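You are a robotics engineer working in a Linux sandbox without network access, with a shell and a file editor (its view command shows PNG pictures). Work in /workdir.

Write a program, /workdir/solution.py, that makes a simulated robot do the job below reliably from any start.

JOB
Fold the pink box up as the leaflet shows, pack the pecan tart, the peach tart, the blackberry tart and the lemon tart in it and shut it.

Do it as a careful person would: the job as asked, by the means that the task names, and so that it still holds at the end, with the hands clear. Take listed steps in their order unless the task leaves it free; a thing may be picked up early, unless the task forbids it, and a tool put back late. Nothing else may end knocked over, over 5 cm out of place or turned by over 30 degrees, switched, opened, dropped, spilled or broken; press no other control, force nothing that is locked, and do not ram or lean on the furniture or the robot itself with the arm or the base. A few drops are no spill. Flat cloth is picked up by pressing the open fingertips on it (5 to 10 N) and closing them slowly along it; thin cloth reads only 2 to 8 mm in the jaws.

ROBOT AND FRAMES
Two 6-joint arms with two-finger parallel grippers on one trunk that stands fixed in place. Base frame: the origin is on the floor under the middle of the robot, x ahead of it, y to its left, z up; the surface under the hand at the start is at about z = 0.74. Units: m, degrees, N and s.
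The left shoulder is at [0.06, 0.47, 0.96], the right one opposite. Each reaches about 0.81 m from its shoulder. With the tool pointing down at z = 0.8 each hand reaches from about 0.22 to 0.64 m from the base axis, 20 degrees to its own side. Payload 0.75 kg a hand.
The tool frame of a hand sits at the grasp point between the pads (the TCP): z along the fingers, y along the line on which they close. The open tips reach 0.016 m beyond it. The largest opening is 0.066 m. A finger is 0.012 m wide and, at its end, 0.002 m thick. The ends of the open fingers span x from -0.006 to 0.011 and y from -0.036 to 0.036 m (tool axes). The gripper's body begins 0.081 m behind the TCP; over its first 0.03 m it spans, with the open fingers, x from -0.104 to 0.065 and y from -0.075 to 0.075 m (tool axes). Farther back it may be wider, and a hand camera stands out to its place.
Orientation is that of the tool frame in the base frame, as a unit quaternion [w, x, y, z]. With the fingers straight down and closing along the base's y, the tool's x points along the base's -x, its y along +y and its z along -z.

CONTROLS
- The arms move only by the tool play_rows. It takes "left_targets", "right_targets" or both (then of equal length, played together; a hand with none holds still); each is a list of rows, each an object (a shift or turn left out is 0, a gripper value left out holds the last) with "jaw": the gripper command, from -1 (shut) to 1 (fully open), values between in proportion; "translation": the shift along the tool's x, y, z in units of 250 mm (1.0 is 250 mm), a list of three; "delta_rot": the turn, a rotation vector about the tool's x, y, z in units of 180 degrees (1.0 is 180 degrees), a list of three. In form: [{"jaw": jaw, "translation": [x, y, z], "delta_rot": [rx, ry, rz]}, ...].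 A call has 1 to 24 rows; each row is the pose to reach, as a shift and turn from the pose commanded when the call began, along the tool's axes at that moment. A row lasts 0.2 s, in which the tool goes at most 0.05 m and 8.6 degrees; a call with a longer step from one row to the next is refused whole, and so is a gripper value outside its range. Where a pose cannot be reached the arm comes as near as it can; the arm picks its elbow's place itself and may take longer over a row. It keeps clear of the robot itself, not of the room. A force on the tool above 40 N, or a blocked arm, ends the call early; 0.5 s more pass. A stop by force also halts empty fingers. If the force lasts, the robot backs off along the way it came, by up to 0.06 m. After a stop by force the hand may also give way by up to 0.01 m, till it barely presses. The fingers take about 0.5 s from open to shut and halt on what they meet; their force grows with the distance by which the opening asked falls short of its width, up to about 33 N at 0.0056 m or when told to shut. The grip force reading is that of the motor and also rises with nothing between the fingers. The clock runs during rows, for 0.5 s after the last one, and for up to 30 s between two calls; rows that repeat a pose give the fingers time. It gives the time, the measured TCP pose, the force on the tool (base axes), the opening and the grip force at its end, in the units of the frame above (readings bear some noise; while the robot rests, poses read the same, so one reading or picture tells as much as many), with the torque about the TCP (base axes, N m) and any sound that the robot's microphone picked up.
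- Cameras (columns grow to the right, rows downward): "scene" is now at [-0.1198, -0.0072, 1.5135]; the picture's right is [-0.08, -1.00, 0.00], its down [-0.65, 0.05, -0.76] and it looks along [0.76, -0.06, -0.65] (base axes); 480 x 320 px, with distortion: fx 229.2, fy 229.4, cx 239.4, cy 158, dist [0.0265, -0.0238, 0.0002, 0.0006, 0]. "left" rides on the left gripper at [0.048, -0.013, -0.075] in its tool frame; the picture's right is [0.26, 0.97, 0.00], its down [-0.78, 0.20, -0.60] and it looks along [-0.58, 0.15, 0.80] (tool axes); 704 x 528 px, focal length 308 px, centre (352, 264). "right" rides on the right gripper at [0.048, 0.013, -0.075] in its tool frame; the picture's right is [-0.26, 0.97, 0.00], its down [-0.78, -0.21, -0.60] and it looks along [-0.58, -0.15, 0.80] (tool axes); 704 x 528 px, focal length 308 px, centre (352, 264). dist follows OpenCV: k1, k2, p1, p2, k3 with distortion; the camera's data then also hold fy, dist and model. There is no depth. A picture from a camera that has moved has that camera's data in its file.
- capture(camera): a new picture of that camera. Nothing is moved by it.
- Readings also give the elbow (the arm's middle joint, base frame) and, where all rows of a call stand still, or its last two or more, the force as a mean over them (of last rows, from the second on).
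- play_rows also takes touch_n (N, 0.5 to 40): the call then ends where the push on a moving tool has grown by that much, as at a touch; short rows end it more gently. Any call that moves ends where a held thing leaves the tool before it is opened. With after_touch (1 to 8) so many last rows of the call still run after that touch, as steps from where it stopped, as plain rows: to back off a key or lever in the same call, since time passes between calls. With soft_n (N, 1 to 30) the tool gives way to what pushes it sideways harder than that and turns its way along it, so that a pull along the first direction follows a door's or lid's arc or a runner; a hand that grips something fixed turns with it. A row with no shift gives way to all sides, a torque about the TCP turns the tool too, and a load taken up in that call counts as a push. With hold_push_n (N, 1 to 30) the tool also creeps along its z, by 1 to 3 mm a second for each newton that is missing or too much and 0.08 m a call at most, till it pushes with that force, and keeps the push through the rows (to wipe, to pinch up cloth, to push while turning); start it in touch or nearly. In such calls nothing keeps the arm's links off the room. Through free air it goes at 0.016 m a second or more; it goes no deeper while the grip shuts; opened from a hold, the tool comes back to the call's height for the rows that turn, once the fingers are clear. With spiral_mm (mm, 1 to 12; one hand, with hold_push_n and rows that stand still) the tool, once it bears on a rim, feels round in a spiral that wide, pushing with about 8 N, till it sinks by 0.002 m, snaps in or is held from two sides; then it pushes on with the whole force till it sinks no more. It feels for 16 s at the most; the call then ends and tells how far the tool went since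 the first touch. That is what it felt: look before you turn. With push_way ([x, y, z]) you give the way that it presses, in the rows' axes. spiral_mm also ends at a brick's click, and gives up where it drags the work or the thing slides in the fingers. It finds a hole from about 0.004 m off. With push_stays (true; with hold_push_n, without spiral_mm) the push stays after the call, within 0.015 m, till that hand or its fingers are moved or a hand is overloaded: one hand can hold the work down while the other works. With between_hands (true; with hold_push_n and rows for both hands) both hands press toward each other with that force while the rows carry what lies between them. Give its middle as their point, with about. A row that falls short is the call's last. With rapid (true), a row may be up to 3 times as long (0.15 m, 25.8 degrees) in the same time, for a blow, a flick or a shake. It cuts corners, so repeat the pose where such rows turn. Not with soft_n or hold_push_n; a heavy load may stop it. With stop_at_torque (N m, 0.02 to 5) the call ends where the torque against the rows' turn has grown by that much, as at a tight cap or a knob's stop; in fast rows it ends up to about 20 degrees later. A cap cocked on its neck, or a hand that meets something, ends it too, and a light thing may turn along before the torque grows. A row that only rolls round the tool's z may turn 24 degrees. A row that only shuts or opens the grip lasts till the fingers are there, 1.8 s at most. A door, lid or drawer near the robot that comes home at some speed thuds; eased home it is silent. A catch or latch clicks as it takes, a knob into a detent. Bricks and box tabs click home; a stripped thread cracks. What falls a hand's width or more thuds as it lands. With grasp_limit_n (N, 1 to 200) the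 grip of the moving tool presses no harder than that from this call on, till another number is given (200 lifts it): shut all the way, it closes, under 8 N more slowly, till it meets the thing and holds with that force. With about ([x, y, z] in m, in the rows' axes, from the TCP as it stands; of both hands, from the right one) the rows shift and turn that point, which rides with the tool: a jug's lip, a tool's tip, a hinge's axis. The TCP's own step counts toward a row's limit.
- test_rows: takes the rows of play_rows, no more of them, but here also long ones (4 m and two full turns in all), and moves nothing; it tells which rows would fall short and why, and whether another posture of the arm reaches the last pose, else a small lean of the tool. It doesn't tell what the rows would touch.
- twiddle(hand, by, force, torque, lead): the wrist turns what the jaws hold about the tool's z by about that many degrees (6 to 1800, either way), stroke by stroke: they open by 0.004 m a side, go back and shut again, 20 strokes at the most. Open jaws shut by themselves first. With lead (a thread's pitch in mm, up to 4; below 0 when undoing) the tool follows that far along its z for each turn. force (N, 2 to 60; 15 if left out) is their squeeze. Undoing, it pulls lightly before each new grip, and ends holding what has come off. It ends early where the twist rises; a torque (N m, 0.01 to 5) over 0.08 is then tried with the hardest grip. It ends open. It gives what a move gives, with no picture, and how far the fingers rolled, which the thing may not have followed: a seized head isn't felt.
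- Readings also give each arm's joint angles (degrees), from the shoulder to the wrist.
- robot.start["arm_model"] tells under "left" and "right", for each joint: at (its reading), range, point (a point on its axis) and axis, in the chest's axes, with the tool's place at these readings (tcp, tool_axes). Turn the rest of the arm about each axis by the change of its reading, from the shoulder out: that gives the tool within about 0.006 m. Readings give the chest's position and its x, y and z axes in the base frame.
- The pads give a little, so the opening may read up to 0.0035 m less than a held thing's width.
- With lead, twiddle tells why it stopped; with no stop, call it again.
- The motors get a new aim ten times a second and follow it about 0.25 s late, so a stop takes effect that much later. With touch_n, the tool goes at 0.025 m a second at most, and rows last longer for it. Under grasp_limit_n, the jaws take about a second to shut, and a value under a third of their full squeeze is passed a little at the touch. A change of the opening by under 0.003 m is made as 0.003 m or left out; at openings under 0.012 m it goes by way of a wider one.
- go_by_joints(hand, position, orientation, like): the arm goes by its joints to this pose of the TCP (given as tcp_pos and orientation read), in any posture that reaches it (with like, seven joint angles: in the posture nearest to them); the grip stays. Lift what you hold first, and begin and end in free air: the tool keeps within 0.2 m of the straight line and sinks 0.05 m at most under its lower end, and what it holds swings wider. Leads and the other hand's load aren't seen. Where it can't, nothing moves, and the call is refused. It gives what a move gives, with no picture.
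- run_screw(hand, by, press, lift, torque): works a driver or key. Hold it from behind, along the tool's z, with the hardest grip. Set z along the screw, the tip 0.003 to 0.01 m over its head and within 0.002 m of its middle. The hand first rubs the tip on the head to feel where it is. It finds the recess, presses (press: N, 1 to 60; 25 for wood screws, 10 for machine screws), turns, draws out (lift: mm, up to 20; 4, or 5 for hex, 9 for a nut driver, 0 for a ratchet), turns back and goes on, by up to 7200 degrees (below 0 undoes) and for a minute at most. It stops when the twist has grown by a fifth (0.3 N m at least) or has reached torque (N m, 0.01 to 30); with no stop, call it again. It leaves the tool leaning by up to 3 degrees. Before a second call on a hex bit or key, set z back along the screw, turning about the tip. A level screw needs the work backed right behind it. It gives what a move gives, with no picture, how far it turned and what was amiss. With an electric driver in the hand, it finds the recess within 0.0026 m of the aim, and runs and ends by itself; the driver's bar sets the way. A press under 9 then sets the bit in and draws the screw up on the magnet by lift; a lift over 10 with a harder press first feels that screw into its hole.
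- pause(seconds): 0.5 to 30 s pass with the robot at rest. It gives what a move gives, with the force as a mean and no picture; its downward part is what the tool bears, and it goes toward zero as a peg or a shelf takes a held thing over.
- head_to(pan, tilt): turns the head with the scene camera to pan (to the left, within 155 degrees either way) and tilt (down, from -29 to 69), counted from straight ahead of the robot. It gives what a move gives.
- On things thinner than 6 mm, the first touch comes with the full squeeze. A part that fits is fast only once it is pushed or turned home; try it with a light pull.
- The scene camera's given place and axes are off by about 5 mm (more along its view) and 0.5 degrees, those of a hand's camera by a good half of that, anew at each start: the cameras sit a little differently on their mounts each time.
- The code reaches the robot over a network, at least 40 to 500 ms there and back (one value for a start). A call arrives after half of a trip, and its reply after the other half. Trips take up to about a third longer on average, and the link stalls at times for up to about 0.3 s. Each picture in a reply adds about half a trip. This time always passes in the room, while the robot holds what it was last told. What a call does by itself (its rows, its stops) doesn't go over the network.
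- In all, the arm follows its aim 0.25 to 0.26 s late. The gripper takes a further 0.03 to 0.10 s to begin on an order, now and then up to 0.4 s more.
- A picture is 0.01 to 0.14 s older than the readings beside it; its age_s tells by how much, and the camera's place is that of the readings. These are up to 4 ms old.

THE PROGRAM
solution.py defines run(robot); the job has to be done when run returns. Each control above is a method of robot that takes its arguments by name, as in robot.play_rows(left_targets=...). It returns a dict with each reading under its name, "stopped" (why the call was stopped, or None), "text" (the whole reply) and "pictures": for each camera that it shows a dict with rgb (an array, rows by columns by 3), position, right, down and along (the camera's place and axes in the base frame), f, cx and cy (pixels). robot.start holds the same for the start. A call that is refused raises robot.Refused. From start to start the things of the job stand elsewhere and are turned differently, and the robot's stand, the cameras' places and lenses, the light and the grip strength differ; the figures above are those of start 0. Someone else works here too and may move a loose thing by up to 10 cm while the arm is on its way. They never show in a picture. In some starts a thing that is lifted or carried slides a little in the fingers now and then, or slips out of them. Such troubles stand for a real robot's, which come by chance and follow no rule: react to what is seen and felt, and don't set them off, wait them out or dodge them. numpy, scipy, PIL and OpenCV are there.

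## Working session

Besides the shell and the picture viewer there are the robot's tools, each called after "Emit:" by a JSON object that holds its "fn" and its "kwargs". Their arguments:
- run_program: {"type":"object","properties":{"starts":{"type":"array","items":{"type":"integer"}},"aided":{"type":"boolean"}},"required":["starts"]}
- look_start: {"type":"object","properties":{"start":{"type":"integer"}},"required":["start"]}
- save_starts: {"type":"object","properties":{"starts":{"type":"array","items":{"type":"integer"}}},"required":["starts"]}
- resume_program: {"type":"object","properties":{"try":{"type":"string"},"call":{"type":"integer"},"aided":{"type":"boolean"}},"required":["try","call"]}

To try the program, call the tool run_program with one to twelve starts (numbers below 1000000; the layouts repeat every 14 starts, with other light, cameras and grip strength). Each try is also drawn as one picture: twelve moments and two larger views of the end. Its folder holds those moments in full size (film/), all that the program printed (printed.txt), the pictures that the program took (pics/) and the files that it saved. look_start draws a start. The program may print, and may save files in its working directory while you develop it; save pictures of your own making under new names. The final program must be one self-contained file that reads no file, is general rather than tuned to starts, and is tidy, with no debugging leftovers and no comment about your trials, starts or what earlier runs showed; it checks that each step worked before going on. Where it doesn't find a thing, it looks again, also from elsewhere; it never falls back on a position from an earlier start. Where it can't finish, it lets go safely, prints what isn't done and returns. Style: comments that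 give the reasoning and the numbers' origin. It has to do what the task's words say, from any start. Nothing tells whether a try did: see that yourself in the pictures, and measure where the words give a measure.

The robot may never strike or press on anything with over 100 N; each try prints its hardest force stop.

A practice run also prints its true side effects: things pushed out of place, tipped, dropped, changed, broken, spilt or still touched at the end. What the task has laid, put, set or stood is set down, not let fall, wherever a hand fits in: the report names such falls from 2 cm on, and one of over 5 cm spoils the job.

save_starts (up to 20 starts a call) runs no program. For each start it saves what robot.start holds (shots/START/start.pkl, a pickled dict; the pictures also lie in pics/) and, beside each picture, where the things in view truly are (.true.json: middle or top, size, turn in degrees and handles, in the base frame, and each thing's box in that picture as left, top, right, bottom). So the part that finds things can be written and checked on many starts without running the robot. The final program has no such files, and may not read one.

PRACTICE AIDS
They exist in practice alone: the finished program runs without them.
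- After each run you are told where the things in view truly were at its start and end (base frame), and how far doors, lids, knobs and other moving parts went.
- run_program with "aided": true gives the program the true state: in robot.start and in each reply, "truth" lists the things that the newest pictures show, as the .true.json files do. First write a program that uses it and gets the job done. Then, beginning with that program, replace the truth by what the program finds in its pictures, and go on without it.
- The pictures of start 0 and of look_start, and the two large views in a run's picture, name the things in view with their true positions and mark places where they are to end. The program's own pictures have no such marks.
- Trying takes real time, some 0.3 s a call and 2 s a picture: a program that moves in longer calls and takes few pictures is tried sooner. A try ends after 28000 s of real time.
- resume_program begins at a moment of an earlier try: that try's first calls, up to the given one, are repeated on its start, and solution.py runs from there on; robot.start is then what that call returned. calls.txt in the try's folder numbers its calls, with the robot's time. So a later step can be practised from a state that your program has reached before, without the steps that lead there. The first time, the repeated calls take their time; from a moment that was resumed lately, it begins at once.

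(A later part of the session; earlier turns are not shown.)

Emit:
{"fn": "run_program", "kwargs": {"starts": [0], "aided": true}}

```text
start 0: the program ran to its end; ended at 13 s after 16 calls; force stops 0; side effects: none; picture: runs/002_start0/film.png
truly, at the start (base frame, m): pink box middle [0.462, 0.066, 0.741], turned 5.0 degrees; pecan tart middle [0.445, -0.363, 0.755], turned 66.0 degrees; pink box inside top [0.462, 0.067, 0.743], turned 5.0 degrees; peach tart middle [0.479, -0.288, 0.755], turned 103.0 degrees; blackberry tart middle [0.363, -0.326, 0.755], turned 140.0 degrees; lemon tart middle [0.397, -0.251, 0.755], turned 177.0 degrees; pink box left side middle [0.361, 0.057, 0.741], turned to -0.0 degrees (shut 90.0, open 0.0); pink box left front ear middle [0.37, -0.05, 0.741], turned to -0.0 degrees (shut 90.0, open 0.0); pink box front wall middle [0.472, -0.041, 0.741], turned to -0.0 degrees (shut 90.0, open 0.0); pink box left back ear middle [0.352, 0.163, 0.741], turned to 0.0 degrees (shut 90.0, open 0.0); pink box wall top middle [0.474, -0.07, 0.741], turned to -0.0 degrees (shut 90.0, open 0.0); pink box inner wall middle [0.477, -0.098, 0.741], turned to 0.0 degrees (shut 90.0, open 0.0); small baking sheet middle [0.421, -0.307, 0.744], turned 66.0 degrees; pink box back wall middle [0.453, 0.173, 0.741], turned to -0.0 degrees (shut 90.0, open 0.0); pink box right side middle [0.564, 0.075, 0.741], turned to -0.0 degrees (shut 90.0, open 0.0); pink box right front ear middle [0.573, -0.033, 0.741], turned to -0.0 degrees (shut 90.0, open 0.0)
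truly, at the end (base frame, m): pink box middle [0.462, 0.066, 0.741], turned 5.0 degrees; pecan tart middle [0.445, -0.363, 0.755], turned 66.0 degrees; pink box inside top [0.462, 0.067, 0.743], turned 5.0 degrees; peach tart middle [0.479, -0.288, 0.755], turned 103.0 degrees; blackberry tart middle [0.363, -0.326, 0.755], turned 140.0 degrees; lemon tart middle [0.397, -0.251, 0.755], turned 177.0 degrees; pink box left lid wing middle [0.353, 0.27, 0.741], turned to 0.0 degrees (shut 90.0, open 0.0); pink box lid flap middle [0.436, 0.371, 0.741], turned to 0.0 degrees (shut 90.0, open 0.0); pink box lid middle [0.444, 0.274, 0.741], turned to 0.0 degrees (shut 90.0, open 0.0); small baking sheet middle [0.421, -0.307, 0.744], turned 66.0 degrees; pink box left back ear middle [0.352, 0.163, 0.741], turned to 0.0 degrees (shut 90.0, open 0.0); pink box right lid wing middle [0.535, 0.285, 0.741], turned to 0.0 degrees (shut 90.0, open 0.0); pink box back wall middle [0.453, 0.173, 0.741], turned to -0.0 degrees (shut 90.0, open 0.0); pink box right back ear middle [0.555, 0.181, 0.741], turned to 0.0 degrees (shut 90.0, open 0.0); pink box left side middle [0.361, 0.057, 0.741], turned to -0.0 degrees (shut 90.0, open 0.0); pink box right side middle [0.564, 0.075, 0.741], turned to -0.0 degrees (shut 90.0, open 0.0)
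truly, parts that move: pink box left side turns from 90 (shut) to 0 (open) degrees: -0 at the start, -0 to -0 on the way, -0 at the end; pink box left front ear turns from 90 (shut) to 0 (open) degrees: -0 at the start, -0 to -0 on the way, -0 at the end; pink box front wall turns from 90 (shut) to 0 (open) degrees: -0 at the start, -0 to -0 on the way, -0 at the end; pink box left back ear turns from 90 (shut) to 0 (open) degrees: 0 at the start, 0 to 0 on the way, 0 at the end; pink box wall top turns from 90 (shut) to 0 (open) degrees: -0 at the start, -0 to -0 on the way, -0 at the end; pink box inner wall turns from 90 (shut) to 0 (open) degrees: 0 at the start, 0 to 0 on the way, 0 at the end; pink box back wall turns from 90 (shut) to 0 (open) degrees: -0 at the start, -0 to -0 on the way, -0 at the end; pink box right side turns from 90 (shut) to 0 (open) degrees: -0 at the start, -0 to -0 on the way, -0 at the end
67, 0.743], 'size': [0.126, 0.126], 'yaw': 5.0}, {'name': 'peach tart', 'centre': [0.479, -0.288, 0.755], 'size': [0.051, 0.051, 0.022], 'yaw': 103.0, 'tilt': 0, 'foot_top_z': [0.744, 0.766]}, {'name': 'blackberry tart', 'centre': [0.363, -0.326, 0.755], 'size': [0.051, 0.051, 0.022], 'yaw': 140.0, 'tilt': 0, 'foot_top_z': [0.744, 0.766]}, {'name': 'lemon tart', 'centre': [0.397, -0.251, 0.755], 'size': [0.051, 0.051, 0.022], 'yaw': 177.0, 'tilt': 0, 'foot_top_z': [0.744, 0.766]}, {'name': 'pink box right lid wing', 'centre': [0.535, 0.285, 0.741], 'handles': [[0.55, 0.299, 0.741]], 'moves': 'turns', 'axis': [0.09, -1.0, 0.0], 'pivot': [0.516, 0.281, 0.741], 'now': 0.0, 'shut_open': [90.0, 0.0]}, {'name': 'pink box right back ear', 'centre': [0.555, 0.181, 0.741], 'handles': [[0.549, 0.202, 0.741]], 'moves': 'turns', 'axis': [1.0, 0.09, 0.0], 'pivot':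 [0.558, 0.153, 0.741], 'now': 0.0, 'shut_open': [90.0, 0.0]}, {'name': 'pink box lid', 'centre': [0.444, 0.274, 0.741], 'moves': 'turns', 'axis': [1.0, 0.09, 0.0], 'pivot': [0.451, 0.198, 0.741], 'now': 0.0, 'shut_open': [90.0, 0.0]}, {'name': 'leaflet', 'centre': [0.756, 0.179, 0.873], 'size': [0.42, 0.193, 0.265], 'yaw': -98.0, 'tilt': 0, 'foot_top_z': [0.74, 1.005]}, {'name': 'pink box back wall', 'centre': [0.453, 0.173, 0.741], 'moves': 'turns', 'axis': [1.0, 0.09, 0.0], 'pivot': [0.455, 0.147, 0.741], 'now': -0.0, 'shut_open': [90.0, 0.0]}, {'name': 'pink box right side', 'centre': [0.564, 0.075, 0.741], 'moves': 'turns', 'axis': [0.09, -1.0, 0.0], 'pivot': [0.539, 0.072, 0.741], 'now': -0.0, 'shut_open': [90.0, 0.0]}, {'name': 'pink box lid flap', 'centre': [0.436, 0.371, 0.741], 'handles': [[0.435, 0.385, 0.741]], 'moves': 'turns', 'axis': [1.0, 0.09, 0.0], 'pivot': [0.438, 0.35, 0.741], 'now': 0.0, 'shut_open': [90.0, 0.0]}, {'name': 'pink box left lid wing', 'centre': [0.353, 0.27, 0.741], 'handles': [[0.336, 0.28, 0.741]], 'moves': 'turns', 'axis': [-0.09, 1.0, 0.0], 'pivot': [0.373, 0.268, 0.741], 'now': 0.0, 'shut_open': [90.0, 0.0]}, {'name': 'pink box left back ear', 'centre': [0.352, 0.163, 0.741], 'handles': [[0.36, 0.186, 0.741]], 'moves': 'turns', 'axis': [1.0, 0.09, 0.0], 'pivot': [0.353, 0.135, 0.741], 'now': 0.0, 'shut_open': [90.0, 0.0]}, {'name': 'small baking sheet', 'centre': [0.421, -0.307, 0.744], 'size': [0.17, 0.19, 0.009], 'yaw': 66.0, 'tilt': 0, 'foot_top_z': [0.74, 0.749]}]}
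left cmd [0.35 0.3  1.  ] got [0.3504, 0.3467, 0.9972] dR [-0.57 -0.11 -0.23] [5.3, -2.7, 0.5] None []
```

```bash
cd /workdir && ls runs/002_start0 runs/002_start0/* && cut -c1-300 runs/002_start0/printed.txt | head -60; cat runs/002_start0/calls.txt | cut -c1-200
```

```text
runs/002_start0/calls.txt
runs/002_start0/film.png
runs/002_start0/printed.txt
runs/002_start0/solution.py

runs/002_start0:
calls.txt
film
film.png
pics
printed.txt
solution.py

runs/002_start0/film:
00_0s.png
01_0s.png
02_6s.png
03_6s.png
04_6s.png
05_12s.png
06_12s.png
07_13s.png
08_13s.png
09_13s.png
10_13s.png
11_13s.png

runs/002_start0/pics:
000_left.json
000_left.png
000_right.json
000_right.png
000_scene.json
000_scene.png
002_left.json
002_left.png
004_left.json
004_left.png
006_left.json
006_left.png
009_left.json
009_left.png
011_left.json
011_left.png
013_left.json
013_left.png
015_left.json
015_left.png
018_scene.json
018_scene.png
left cmd [0.45 0.12 0.98] got [0.4501, 0.1194, 0.9722] dR [0.26 1.06 0.32] [6.5, -7.4, -0.4] None []
time: 1.8
left_tcp_pos: [0.4501, 0.1194, 0.9722]
left_orientation: [0.292, -0.002, 0.957, 0.003]
left_ft_force: [6.5, -7.4, -0.4]
left_wrist_torque: [0.07, 0.09, 0.05]
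left_width: 0.066
left_grip_force: 0.2
left_joint angles: [51.6, 20.5, 0.0, 85.4, -32.0, 56.3, 65.7]
left_elbow: [0.1601, 0.3439, 1.22]
right_tcp_pos: [0.4024, -0.4344, 1.0046]
right_orientation: [-0.007, -0.001, 1.0, -0.002]
right_ft_force: [0.3, 0.7, 0.6]
right_wrist_torque: [0.05, 0.09, -0.04]
right_width: 0.066
right_grip_force: 0.0
right_joint angles: [6.0, -1.3, 0.0, 102.2, -0.1, 79.9, 5.8]
right_elbow: [0.1119, -0.4649, 1.261]
left joints allow a turn about the tool's z of: [240.0, -110.0]
chest position: [-0.0001, 0.0001, 0.9599]
chest axes: [[1.0, 0.0, 0.0], [0.0, 1.0, 0.0], [0.0, 0.0, 1.0]]
head pan, tilt: [-4.7, 40.4]
left cmd [0.56 0.2  0.95] got [0.5581, 0.2046, 0.9499] dR [-0.32  0.56  0.62] [-6.1, 3.7, -0.5] None []
left cmd [0.58 0.1  0.95] got [0.5767, 0.1003, 0.9515] dR [-0.36  0.31  0.01] [-8.8, 7.0, -2.0] None []
left cmd [0.58 0.   0.95] got [0.5778, 0.0462, 0.9538] dR [-0.29  0.2   0.15] [-3.2, 5.0, 0.3] None []
left cmd [0.58 0.   0.87] got [0.5766, 0.0484, 0.8648] dR [0.04 1.03 0.25] [7.6, -7.9, -0.6] None []
left cmd [0.58 0.1  0.87] got [0.5791, 0.1477, 0.8566] dR [0.12 1.39 0.76] [9.7, -8.0, -3.0] None []
left cmd [0.58 0.2  0.87] got [0.5797, 0.2477, 0.8576] dR [-0.03  1.28  0.47] [7.2, -5.3, -3.3] None []
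taken
{'stopped': None, 'taken': '', 'truth': [{'name': 'pink box', 'centre': [0.462, 0.066, 0.741], 'size': [0.153, 0.163, 0.003], 'yaw': 5.0, 'tilt': 0, 'foot_top_z': [0.74, 0.743]}, {'name': 'pecan tart', 'centre': [0.445, -0.363, 0.755], 'size': [0.051, 0.051, 0.022], 'yaw': 66.0, 'tilt': 0, 'foot_top
left cmd [0.35 0.3  1.  ] got [0.3504, 0.3467, 0.9972] dR [-0.57 -0.11 -0.23] [5.3, -2.7, 0.5] None []
1 1.8 s play_rows
2 1.9 s capture
3 3.4 s play_rows
4 3.5 s capture
5 4.7 s play_rows
6 4.8 s capture
7 6.1 s play_rows
8 6.2 s capture
9 7.3 s play_rows
10 7.4 s capture
11 8.7 s play_rows
12 8.8 s capture
13 10.1 s play_rows
14 10.2 s capture
15 12.4 s play_rows
16 12.7 s capture
```

View /workdir/runs/002_start0/film.png

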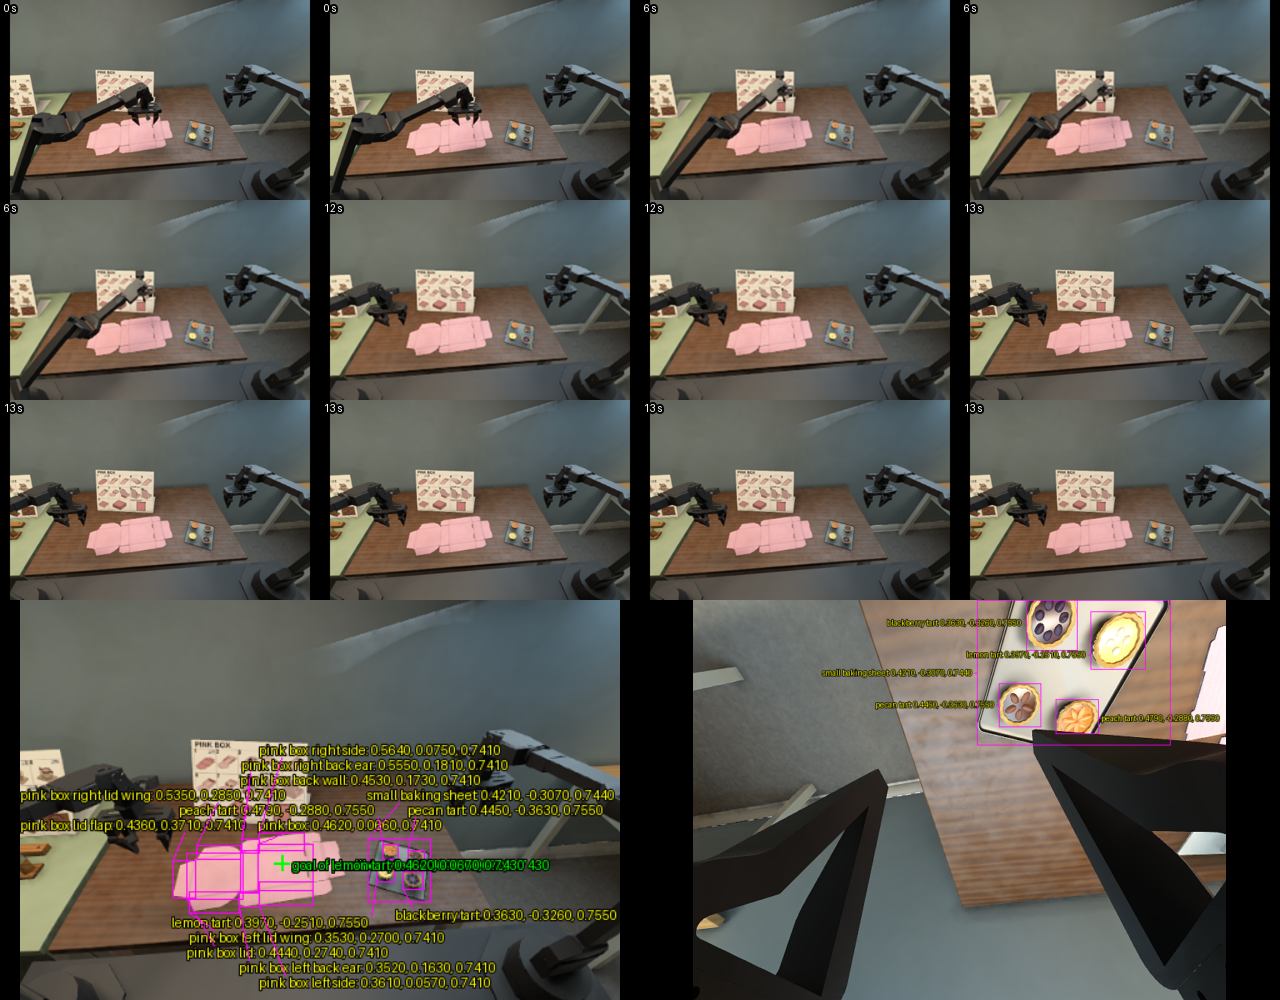

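```bash
cd /workdir && python3 -c "
from PIL import Image
fs=['002','004','006','009','011','013','015']
ims=[Image.open(f'runs/002_start0/pics/{f}_left.png').rotate(180) for f in fs]
W=Image.new('RGB',(704*2,528*3))
for i,im in enumerate([ims[k] for k in (0,1,2,3,5,6)]): W.paste(im,((i%2)*704,(i//2)*528))
W.save('dbg/a.png')
"
```

```text
(no output)
```

View /workdir/dbg/a.png

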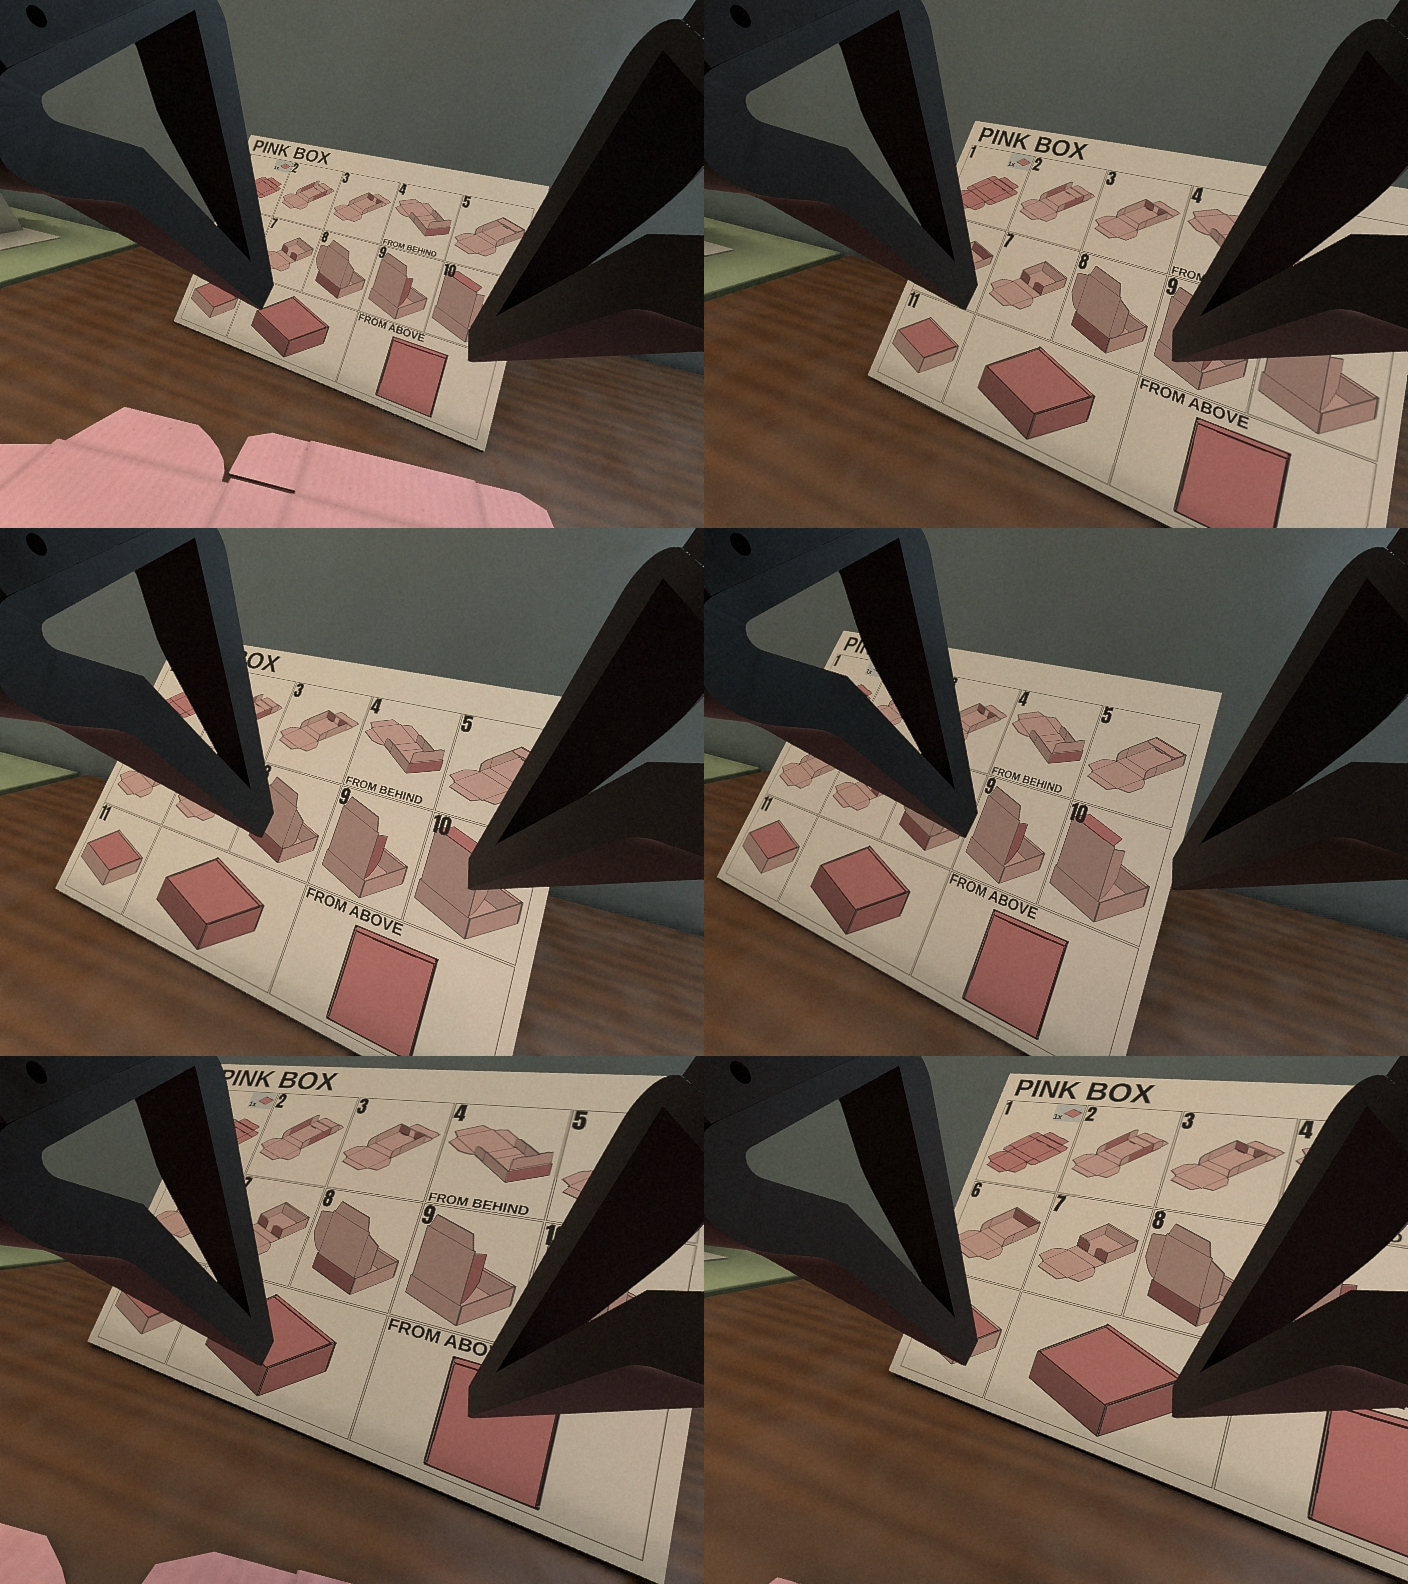

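```bash
cd /workdir && cat > geo.py <<'EOF'
import json,numpy as np,collections
acc=collections.defaultdict(lambda:collections.defaultdict(list))
for i in range(14):
    T={}
    for c in ['scene','left','right']:
        for t in json.load(open(f'shots/{i}/pics/000_{c}.true.json'))['things']: T[t['name']]=t
    b=T['pink box']; a=np.radians(b['yaw']); R=np.array([[np.cos(a),-np.sin(a),0],[np.sin(a),np.cos(a),0],[0,0,1]])
    for n,t in T.items():
        if 'pivot' in t:
            for k in('centre','pivot'): acc[n][k].append(R.T@(np.array(t[k])-b['centre']))
            if 'handles' in t: acc[n]['h'].append(R.T@(np.array(t['handles'][0])-b['centre']))
for n,d in acc.items(): print(n,len(d['pivot']),{k:np.round(np.mean(v,0)[:2]*1000,1).tolist() for k,v in d.items()})
EOF
python3 geo.py
cat > rect.py <<'EOF'
import pickle,numpy as np,cv2
from PIL import Image
def proj(pic,P):
    d=P-pic['position']; x=d@pic['right']; y=d@pic['down']; z=d@pic['along']
    x=x/z;y=y/z
    if 'dist' in pic:
        k1,k2,p1,p2,k3=pic['dist']; r2=x*x+y*y; g=1+k1*r2+k2*r2*r2+k3*r2**3
        x,y=x*g+2*p1*x*y+p2*(r2+2*x*x),y*g+p1*(r2+2*y*y)+2*p2*x*y
    return pic['f']*x+pic['cx'],pic.get('fy',pic['f'])*y+pic['cy']
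if __name__=='__main__':
    s=0.0025
    xs=np.arange(0.95,0.1,-s); ys=np.arange(0.75,-0.6,-s)
    X,Y=np.meshgrid(xs,ys,indexing='ij'); P=np.stack([X,Y,np.full_like(X,0.741)],-1)
    W=Image.new('RGB',(len(ys)*3,len(xs)*5))
    for i in range(14):
        d=pickle.load(open(f'shots/{i}/start.pkl','rb')); pic=d['pictures']['scene']
        u,v=proj(pic,P); im=cv2.remap(np.ascontiguousarray(pic['rgb']),u.astype('f4'),v.astype('f4'),cv2.INTER_LINEAR)
        for x in np.arange(0.2,0.95,0.1):
            r=int((0.95-x)/s); im[r,::4]=(255,255,0); cv2.putText(im,'%.1f'%x,(0,r),0,0.4,(255,255,0))
        for y in np.arange(-0.4,0.7,0.2):
            c=int((0.75-y)/s); im[::4,c]=(255,255,0); cv2.putText(im,'%.1f'%y,(c,12),0,0.4,(255,255,0))
        cv2.putText(im,str(i),(30,30),0,0.8,(0,255,255),2)
        W.paste(Image.fromarray(im),((i%3)*len(ys),(i//3)*len(xs)))
    W.save('dbg/a.png')
EOF
python3 rect.py
```

```text
pink box left side 13 {'centre': [-102.2, -0.1], 'pivot': [-76.5, 0.0]}
pink box left front ear 12 {'centre': [-102.0, -107.4], 'pivot': [-102.8, -78.1], 'h': [-92.0, -130.2]}
pink box front wall 13 {'centre': [-0.0, -107.2], 'pivot': [-0.1, -81.5]}
pink box left back ear 14 {'centre': [-102.1, 106.7], 'pivot': [-102.9, 78.2], 'h': [-91.9, 128.6]}
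pink box wall top 13 {'centre': [0.0, -136.0], 'pivot': [0.1, -132.5]}
pink box inner wall 11 {'centre': [-0.2, -164.4], 'pivot': [-0.2, -139.3], 'h': [-0.3, -181.6]}
pink box back wall 13 {'centre': [-0.1, 107.3], 'pivot': [-0.1, 81.6]}
pink box right side 10 {'centre': [102.0, -0.0], 'pivot': [76.5, 0.0]}
pink box right front ear 9 {'centre': [101.9, -107.5], 'pivot': [102.9, -78.1], 'h': [97.9, -130.1]}
pink box right back ear 3 {'centre': [101.8, 106.9], 'pivot': [102.6, 78.4], 'h': [97.4, 128.9]}
pink box right lid wing 2 {'centre': [91.3, 212.7], 'pivot': [71.1, 209.6], 'h': [106.4, 224.5]}
pink box lid 5 {'centre': [-0.8, 209.2], 'pivot': [-0.3, 132.4]}
pink box left lid wing 5 {'centre': [-91.9, 212.6], 'pivot': [-72.1, 209.3], 'h': [-106.9, 224.6]}
pink box lid flap 1 {'centre': [0.7, 306.1], 'pivot': [0.0, 285.0], 'h': [0.4, 320.1]}
```

View /workdir/dbg/a.png

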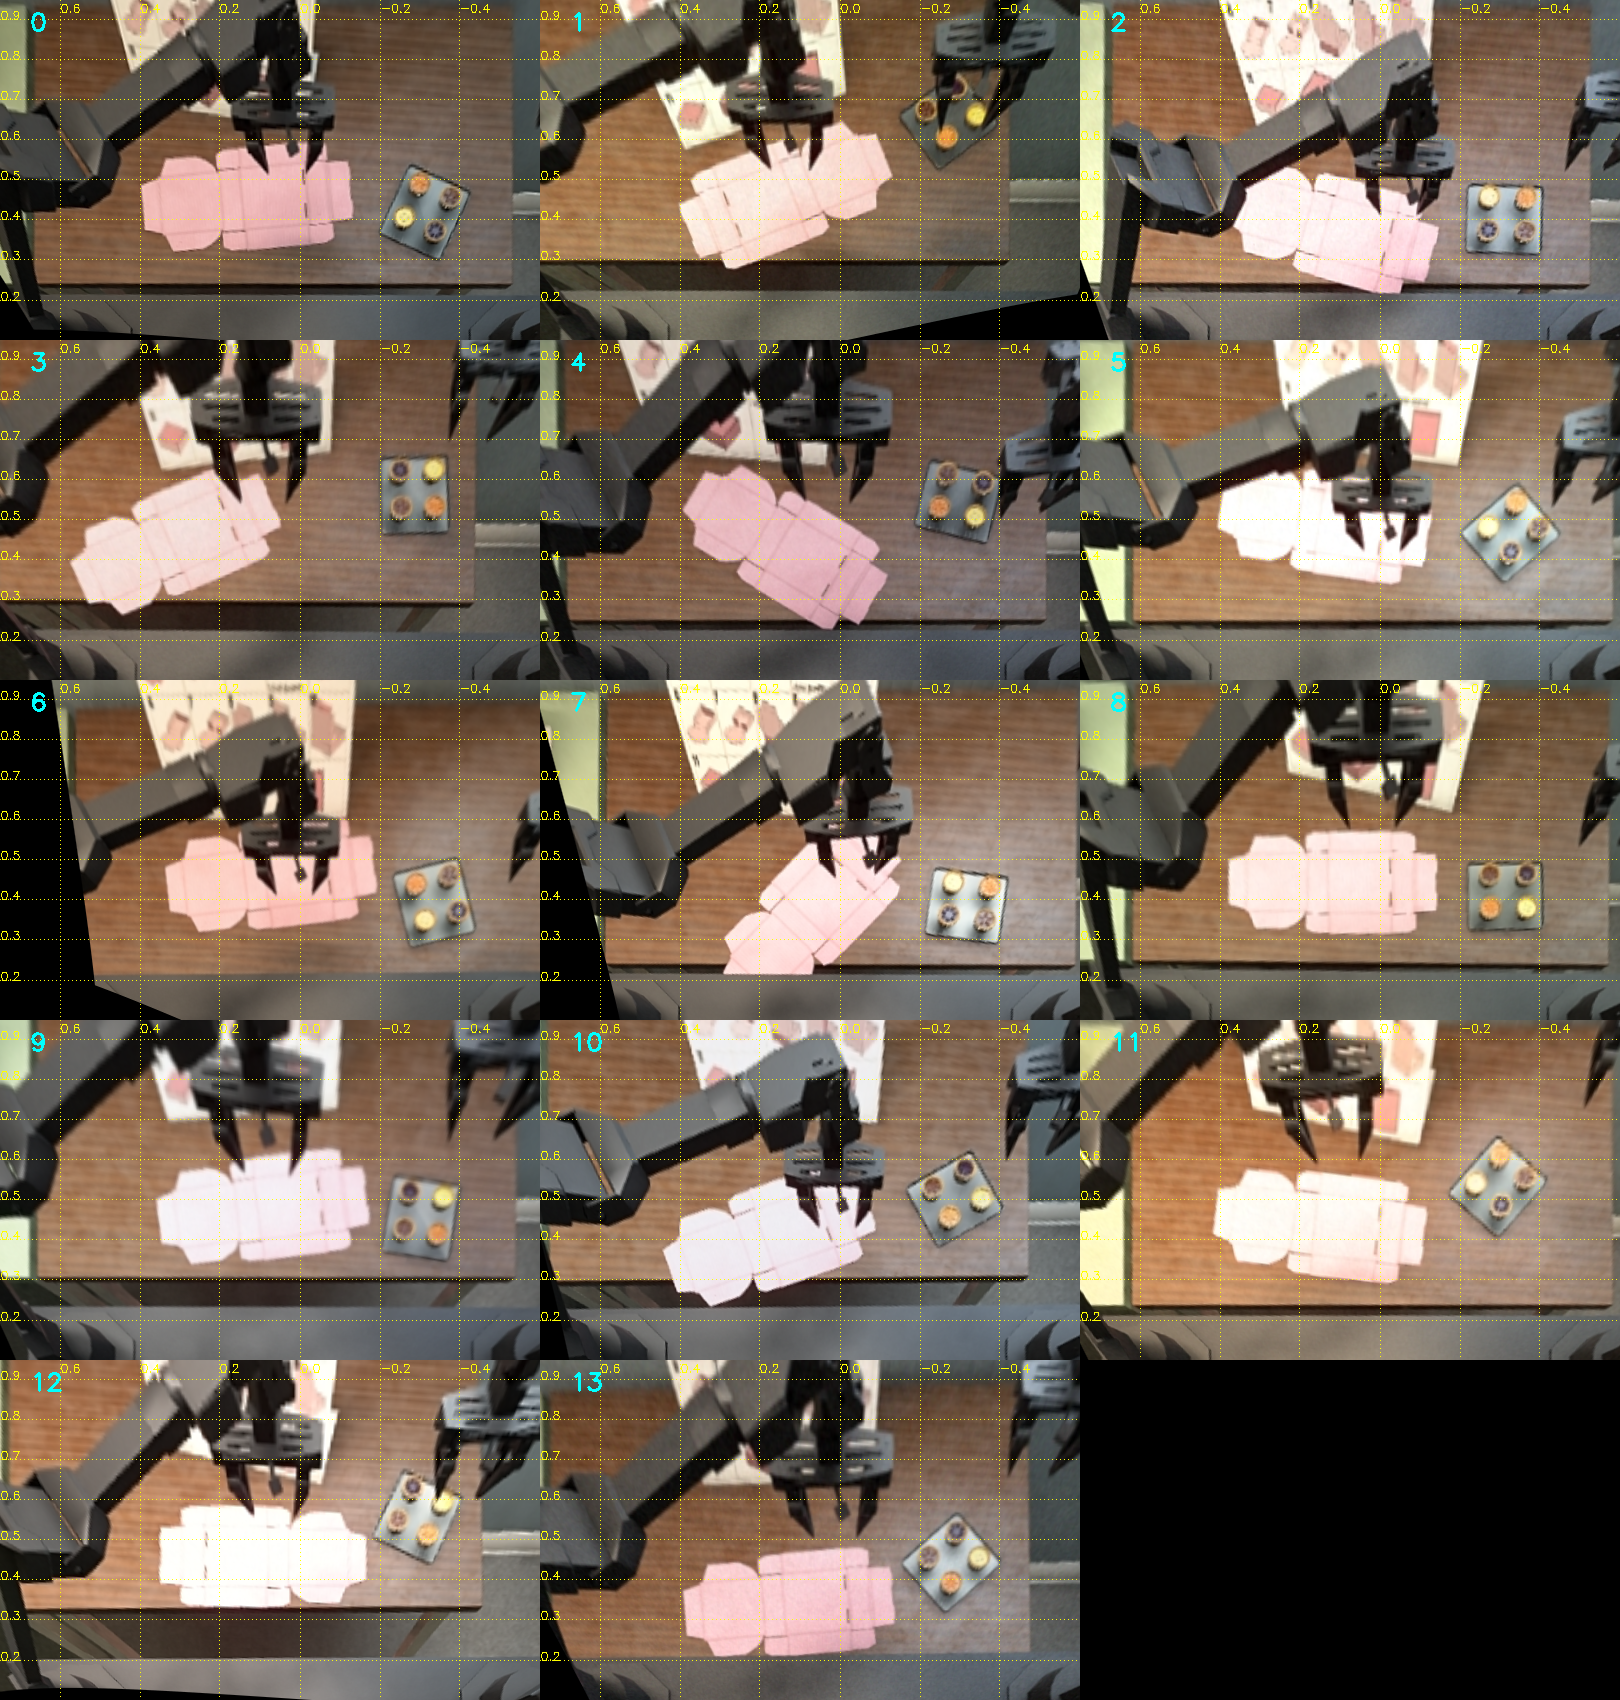

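```bash
cd /workdir && cat > lib0.py <<'EOF'
import numpy as np, json, pickle
from scipy.spatial.transform import Rotation as Rot
from PIL import Image
np.set_printoptions(suppress=True,precision=4,linewidth=160)
def quat_R(q): return Rot.from_quat([q[1],q[2],q[3],q[0]]).as_matrix()
def R_quat(R):
    q=Rot.from_matrix(R).as_quat(); return [q[3],q[0],q[1],q[2]]
DOWN=np.diag([-1.,1,-1])
def Rz(a): return Rot.from_euler('z',a,degrees=True).as_matrix()
def Ry(a): return Rot.from_euler('y',a,degrees=True).as_matrix()
def Rx(a): return Rot.from_euler('x',a,degrees=True).as_matrix()
def pose(az,tilt,roll=0):
    "fingers lean by tilt from straight down toward heading az; roll about fingers"
    return Rz(az)@Ry(-tilt)@DOWN@Rz(roll)

class Bot:
    def __init__(s,robot):
        s.r=robot; s.last=robot.start; s.log=[]
        s.cmd={h:(np.array(s.last[h+'_tcp_pos']),quat_R(s.last[h+'_orientation'])) for h in('left','right')}
    def go(s,h,p,R,jaw=None,step=0.04,**kw):
        p=np.array(p,float)
        p0,R0=s.cmd[h]
        rv=Rot.from_matrix(R0.T@R).as_rotvec()
        n=int(max(np.linalg.norm(p-p0)/step,np.degrees(np.linalg.norm(rv))/7))+1
        P=[(p0+(p-p0)*k/n,R0@Rot.from_rotvec(rv*k/n).as_matrix()) for k in range(1,n+1)]
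        for i in range(0,n,24):
            pc,Rc=s.cmd[h]; rows=[]
            for pp,RR in P[i:i+24]:
                r={'translation':list(Rc.T@(pp-pc)/0.25),'delta_rot':list(Rot.from_matrix(Rc.T@RR).as_rotvec()/np.pi)}
                if jaw is not None: r['jaw']=jaw
                rows.append(r)
            s.last=s.r.play_rows(**{h+'_targets':rows},**kw)
            s.cmd[h]=(pp,RR)
        print(h,'cmd',np.round(p,4),'err',np.round(1000*(s.last[h+'_tcp_pos']-p),1),'dR',np.round(np.degrees(Rot.from_matrix(quat_R(s.last[h+'_orientation'])@R.T).as_rotvec()),2),s.last[h+'_ft_force'],s.last['stopped'],s.last[h+'_joint angles'])
        extra=[l for l in s.last['text'].split('\n') if not l.startswith(('left','right','time','chest','head'))]
        if extra: print('   TEXT',extra)
        return s.last
    def snap(s,c):
        r=s.r.capture(camera=c)
        s.log.append(dict(cam=c,pic=r['pictures'][c],truth=r.get('truth'),read={k:v for k,v in s.last.items() if k not in('pictures','text','truth')}))
        return r
    def save(s): pickle.dump(s.log,open('log.pkl','wb'))
EOF
cat lib0.py > solution.py; cat >> solution.py <<'EOF'
def run(robot):
    b=Bot(robot)
    b.go('left',[0.35,0.3,1.0],pose(0,0))
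    b.snap('left')
    for p,R in (([0.45,0.3,0.92],pose(0,-25)),([0.45,0.15,0.92],pose(0,-25)),([0.42,0.08,0.92],pose(-20,-15)),([0.42,0.2,0.85],pose(-45,0)),([0.42,0.1,0.8],pose(-45,20)),([0.45,0.07,0.78],pose(-45,40)),([0.45,0.07,0.78],pose(-45,40,90)),([0.45,0.07,0.78],pose(-45,40,-90)),([0.45,0.07,0.78],pose(-45,40,0))):
        b.go('left',p,R); b.snap('left')
    b.go('left',[0.35,0.4,1.0],pose(0,0))
    b.snap('scene')
    for p,R in (([0.40,-0.15,0.92],pose(45,-15)),([0.42,-0.05,0.88],pose(45,0)),([0.42,-0.05,0.8],pose(45,20)),([0.45,0.0,0.78],pose(45,40)),([0.45,0.0,0.78],pose(45,40,90)),([0.45,0.0,0.78],pose(45,40,-90)),([0.45,0.0,0.78],pose(45,40,0))):
        b.go('right',p,R); b.snap('right')
    b.go('right',[0.45,0.0,0.78],pose(45,40,0),jaw=-1); robot.pause(seconds=1); b.snap('right')
    b.snap('scene')
    b.save()
EOF
```

```text
(no output)
```

Emit:
{"fn": "run_program", "kwargs": {"starts": [0], "aided": true}}

```text
start 0: the program ran to its end; ended at 52 s after 42 calls; force stops 0; side effects: none; picture: runs/003_start0/film.png
truly, at the start (base frame, m): pink box middle [0.462, 0.066, 0.741], turned 5.0 degrees; pecan tart middle [0.445, -0.363, 0.755], turned 66.0 degrees; pink box inside top [0.462, 0.067, 0.743], turned 5.0 degrees; peach tart middle [0.479, -0.288, 0.755], turned 103.0 degrees; blackberry tart middle [0.363, -0.326, 0.755], turned 140.0 degrees; lemon tart middle [0.397, -0.251, 0.755], turned 177.0 degrees; pink box left side middle [0.361, 0.057, 0.741], turned to -0.0 degrees (shut 90.0, open 0.0); pink box left front ear middle [0.37, -0.05, 0.741], turned to -0.0 degrees (shut 90.0, open 0.0); pink box front wall middle [0.472, -0.041, 0.741], turned to -0.0 degrees (shut 90.0, open 0.0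); pink box left back ear middle [0.352, 0.163, 0.741], turned to 0.0 degrees (shut 90.0, open 0.0); pink box wall top middle [0.474, -0.07, 0.741], turned to -0.0 degrees (shut 90.0, open 0.0); pink box inner wall middle [0.477, -0.098, 0.741], turned to 0.0 degrees (shut 90.0, open 0.0); small baking sheet middle [0.421, -0.307, 0.744], turned 66.0 degrees; pink box back wall middle [0.453, 0.173, 0.741], turned to -0.0 degrees (shut 90.0, open 0.0); pink box right side middle [0.564, 0.075, 0.741], turned to -0.0 degrees (shut 90.0, open 0.0); pink box right front ear middle [0.573, -0.033, 0.741], turned to -0.0 degrees (shut 90.0, open 0.0)
truly, at the end (base frame, m): pink box middle [0.462, 0.066, 0.742], turned 4.0 degrees; pecan tart middle [0.445, -0.363, 0.755], turned 66.0 degrees; pink box inside top [0.462, 0.068, 0.743], turned 4.0 degrees; peach tart middle [0.479, -0.288, 0.755], turned 103.0 degrees; blackberry tart middle [0.363, -0.326, 0.755], turned 140.0 degrees; lemon tart middle [0.397, -0.251, 0.755], turned 177.0 degrees; pink box front wall middle [0.47, -0.041, 0.742], turned to 0.0 degrees (shut 90.0, open 0.0); pink box wall top middle [0.472, -0.07, 0.742], turned to 0.0 degrees (shut 90.0, open 0.0); pink box inner wall middle [0.474, -0.098, 0.742], turned to 0.0 degrees (shut 90.0, open 0.0); pink box left front ear middle [0.368, -0.049, 0.742], turned to 0.0 degrees (shut 90.0, open 0.0); pink box left side middle [0.36, 0.058, 0.742], turned to 0.0 degrees (shut 90.0, open 0.0); pink box right front ear middle [0.572, -0.033, 0.742], turned to 0.0 degrees (shut 90.0, open 0.0); pink box right side middle [0.564, 0.074, 0.742], turned to 0.0 degrees (shut 90.0, open 0.0); pink box back wall middle [0.454, 0.173, 0.742], turned to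 -0.0 degrees (shut 90.0, open 0.0); pink box left back ear middle [0.352, 0.165, 0.742], turned to 0.0 degrees (shut 90.0, open 0.0); pink box right back ear middle [0.555, 0.18, 0.742], turned to 0.0 degrees (shut 90.0, open 0.0)
truly, parts that move: pink box left side turns from 90 (shut) to 0 (open) degrees: -0 at the start, -0 to -0 on the way, 0 at the end; pink box left front ear turns from 90 (shut) to 0 (open) degrees: -0 at the start, -0 to -0 on the way, 0 at the end; pink box front wall turns from 90 (shut) to 0 (open) degrees: -0 at the start, -0 to -0 on the way, 0 at the end; pink box left back ear turns from 90 (shut) to 0 (open) degrees: 0 at the start, 0 to 0 on the way, 0 at the end; pink box wall top turns from 90 (shut) to 0 (open) degrees: -0 at the start, -0 to -0 on the way, 0 at the end; pink box inner wall turns from 90 (shut) to 0 (open) degrees: 0 at the start, 0 to 0 on the way, 0 at the end; pink box back wall turns from 90 (shut) to 0 (open) degrees: -0 at the start, -0 to -0 on the way, -0 at the end; pink box right side turns from 90 (shut) to 0 (open) degrees: -0 at the start, -0 to -0 on the way, 0 at the end
.2] None [30.1, -2.6, 0.0, 104.7, 0.4, 77.9, 30.2]
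left cmd [0.45 0.3  0.92] err [-2.1  1.4  0.6] dR [-0.65 -0.04  0.26] [-7.2, 2.2, -1.2] None [19.4, 32.4, 0.0, 72.9, 8.8, 98.0, 18.9]
left cmd [0.45 0.15 0.92] err [-2.6 -1.9  1.9] dR [-0.32 -0.04 -0.4 ] [-11.2, 6.3, -2.1] None [34.3, 51.1, 0.0, 38.7, 14.9, 110.5, 36.5]
left cmd [0.42 0.08 0.92] err [-2.6 -3.   4.4] dR [-0.46  0.37  0.2 ] [-10.1, 9.3, -1.9] None [45.1, 54.3, 0.0, 29.9, 7.3, 109.2, 26.8]
left cmd [0.42 0.2  0.85] err [-0.6 -1.8 -5.7] dR [-0.03  1.13  0.33] [6.5, -4.5, -2.7] None [36.8, 28.4, 0.0, 92.0, 0.8, 60.6, -8.4]
left cmd [0.42 0.1  0.8 ] err [-0.1 -3.2  6.6] dR [-0.5   0.12 -0.13] [-0.9, 0.3, 2.9] None [46.0, 33.0, 0.0, 95.1, 0.4, 31.7, 0.5]
left cmd [0.45 0.07 0.78] err [ 3.2 -2.7  7.1] dR [-0.67 -0.01 -0.04] [0.2, -0.6, 2.7] None [45.8, 37.8, 0.0, 99.8, -6.4, 2.0, 7.3]
left cmd [0.45 0.07 0.78] err [ 0.9 -1.3  4.3] dR [-0.75 -0.3   0.46] [-0.7, -0.2, 1.2] None [46.0, 37.9, 0.0, 100.6, -41.3, 1.2, -47.5]
left cmd [0.45 0.07 0.78] err [-0.8 -1.4  3.3] dR [-0.68 -0.34 -0.82] [-2.2, 0.2, 1.4] None [45.8, 37.9, 0.0, 100.9, 26.0, 0.5, 64.1]
left cmd [0.45 0.07 0.78] err [-0.2 -1.9  3.7] dR [-1.2  -0.14  0.19] [1.5, -2.1, -1.1] None [45.9, 37.9, 0.0, 100.8, -17.0, 0.5, 18.3]
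left cmd [0.35 0.4  1.  ] err [-3.5  2.7 -7.5] dR [-1.38  0.46 -0.11] [0.6, 0.0, -3.3] None [12.2, -10.4, 0.0, 114.6, 1.6, 76.0, 11.6]
right cmd [ 0.4  -0.15  0.92] err [-1.6 -0.1 -2.2] dR [-0.66 -0.22  0.04] [-7.4, -7.9, -1.3] None [43.8, 35.8, 0.0, 65.3, -0.9, 94.2, -1.1]
right cmd [ 0.42 -0.05  0.88] err [-0.8 -1.2 -1.1] dR [-1.22  0.24 -0.08] [-6.4, -6.7, 0.1] None [49.6, 46.6, 0.0, 51.9, -0.6, 82.6, 4.7]
right cmd [ 0.42 -0.05  0.8 ] err [  1.8  -3.8 -14.4] dR [-1.98  0.75 -0.13] [7.6, 8.2, -4.8] None [49.9, 41.4, 0.0, 83.2, -3.9, 37.6, 7.5]
right cmd [0.45 0.   0.78] err [ 4.  -4.1 -0.9] dR [-0.83  0.17 -0.76] [-2.0, -2.2, 2.5] None [51.4, 45.5, 0.0, 84.8, -25.1, 11.7, 29.8]
right cmd [0.45 0.   0.78] err [12.  -8.5  0.3] dR [-0.6  -0.64 -0.48] [-1.1, -4.0, 1.6] None [50.4, 45.6, 0.0, 84.8, -24.3, 10.8, 117.8]
right cmd [0.45 0.   0.78] err [-2.1  3.3 -0.1] dR [-0.21 -0.15  0.24] [-1.8, -1.5, 2.9] None [52.2, 45.6, 0.0, 84.9, -25.8, 10.8, -59.5]
right cmd [0.45 0.   0.78] err [ 5.1 -3.4 -0.6] dR [-0.71 -0.54 -0.27] [0.0, -0.8, 1.2] None [51.4, 45.6, 0.0, 84.9, -26.5, 11.0, 30.5]
right cmd [0.45 0.   0.78] err [ 4.4 -2.5 -0.3] dR [-0.54 -0.51 -0.06] [0.4, 1.4, 1.0] None [51.4, 45.6, 0.0, 84.9, -26.0, 10.8, 30.0]
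```

```bash
cd /workdir && cat > mont.py <<'EOF'
import sys,glob
from PIL import Image, ImageDraw
def mont(files,cols,w,out='dbg/a.png',rot=True):
    ims=[]
    for f in files:
        im=Image.open(f).convert('RGB')
        if rot and ('left' in f.split('/')[-1] or 'right' in f.split('/')[-1]): im=im.rotate(180)
        im=im.resize((w,int(w*im.height/im.width)),Image.LANCZOS); ImageDraw.Draw(im).text((4,4),f.split('/')[-1],fill=(255,255,0)); ims.append(im)
    h=max(i.height for i in ims); rows=(len(ims)+cols-1)//cols
    W=Image.new('RGB',(w*cols,h*rows))
    for i,im in enumerate(ims): W.paste(im,((i%cols)*w,(i//cols)*h))
    W.save(out)
if __name__=='__main__':
    cols,w=int(sys.argv[1]),int(sys.argv[2]); mont(sys.argv[3:],cols,w)
EOF
ls runs/003_start0; python3 mont.py 4 440 $(ls runs/003_start0/pics/*.png | grep -v /000_)
```

```text
calls.txt
film
film.png
log.pkl
pics
printed.txt
solution.py
```

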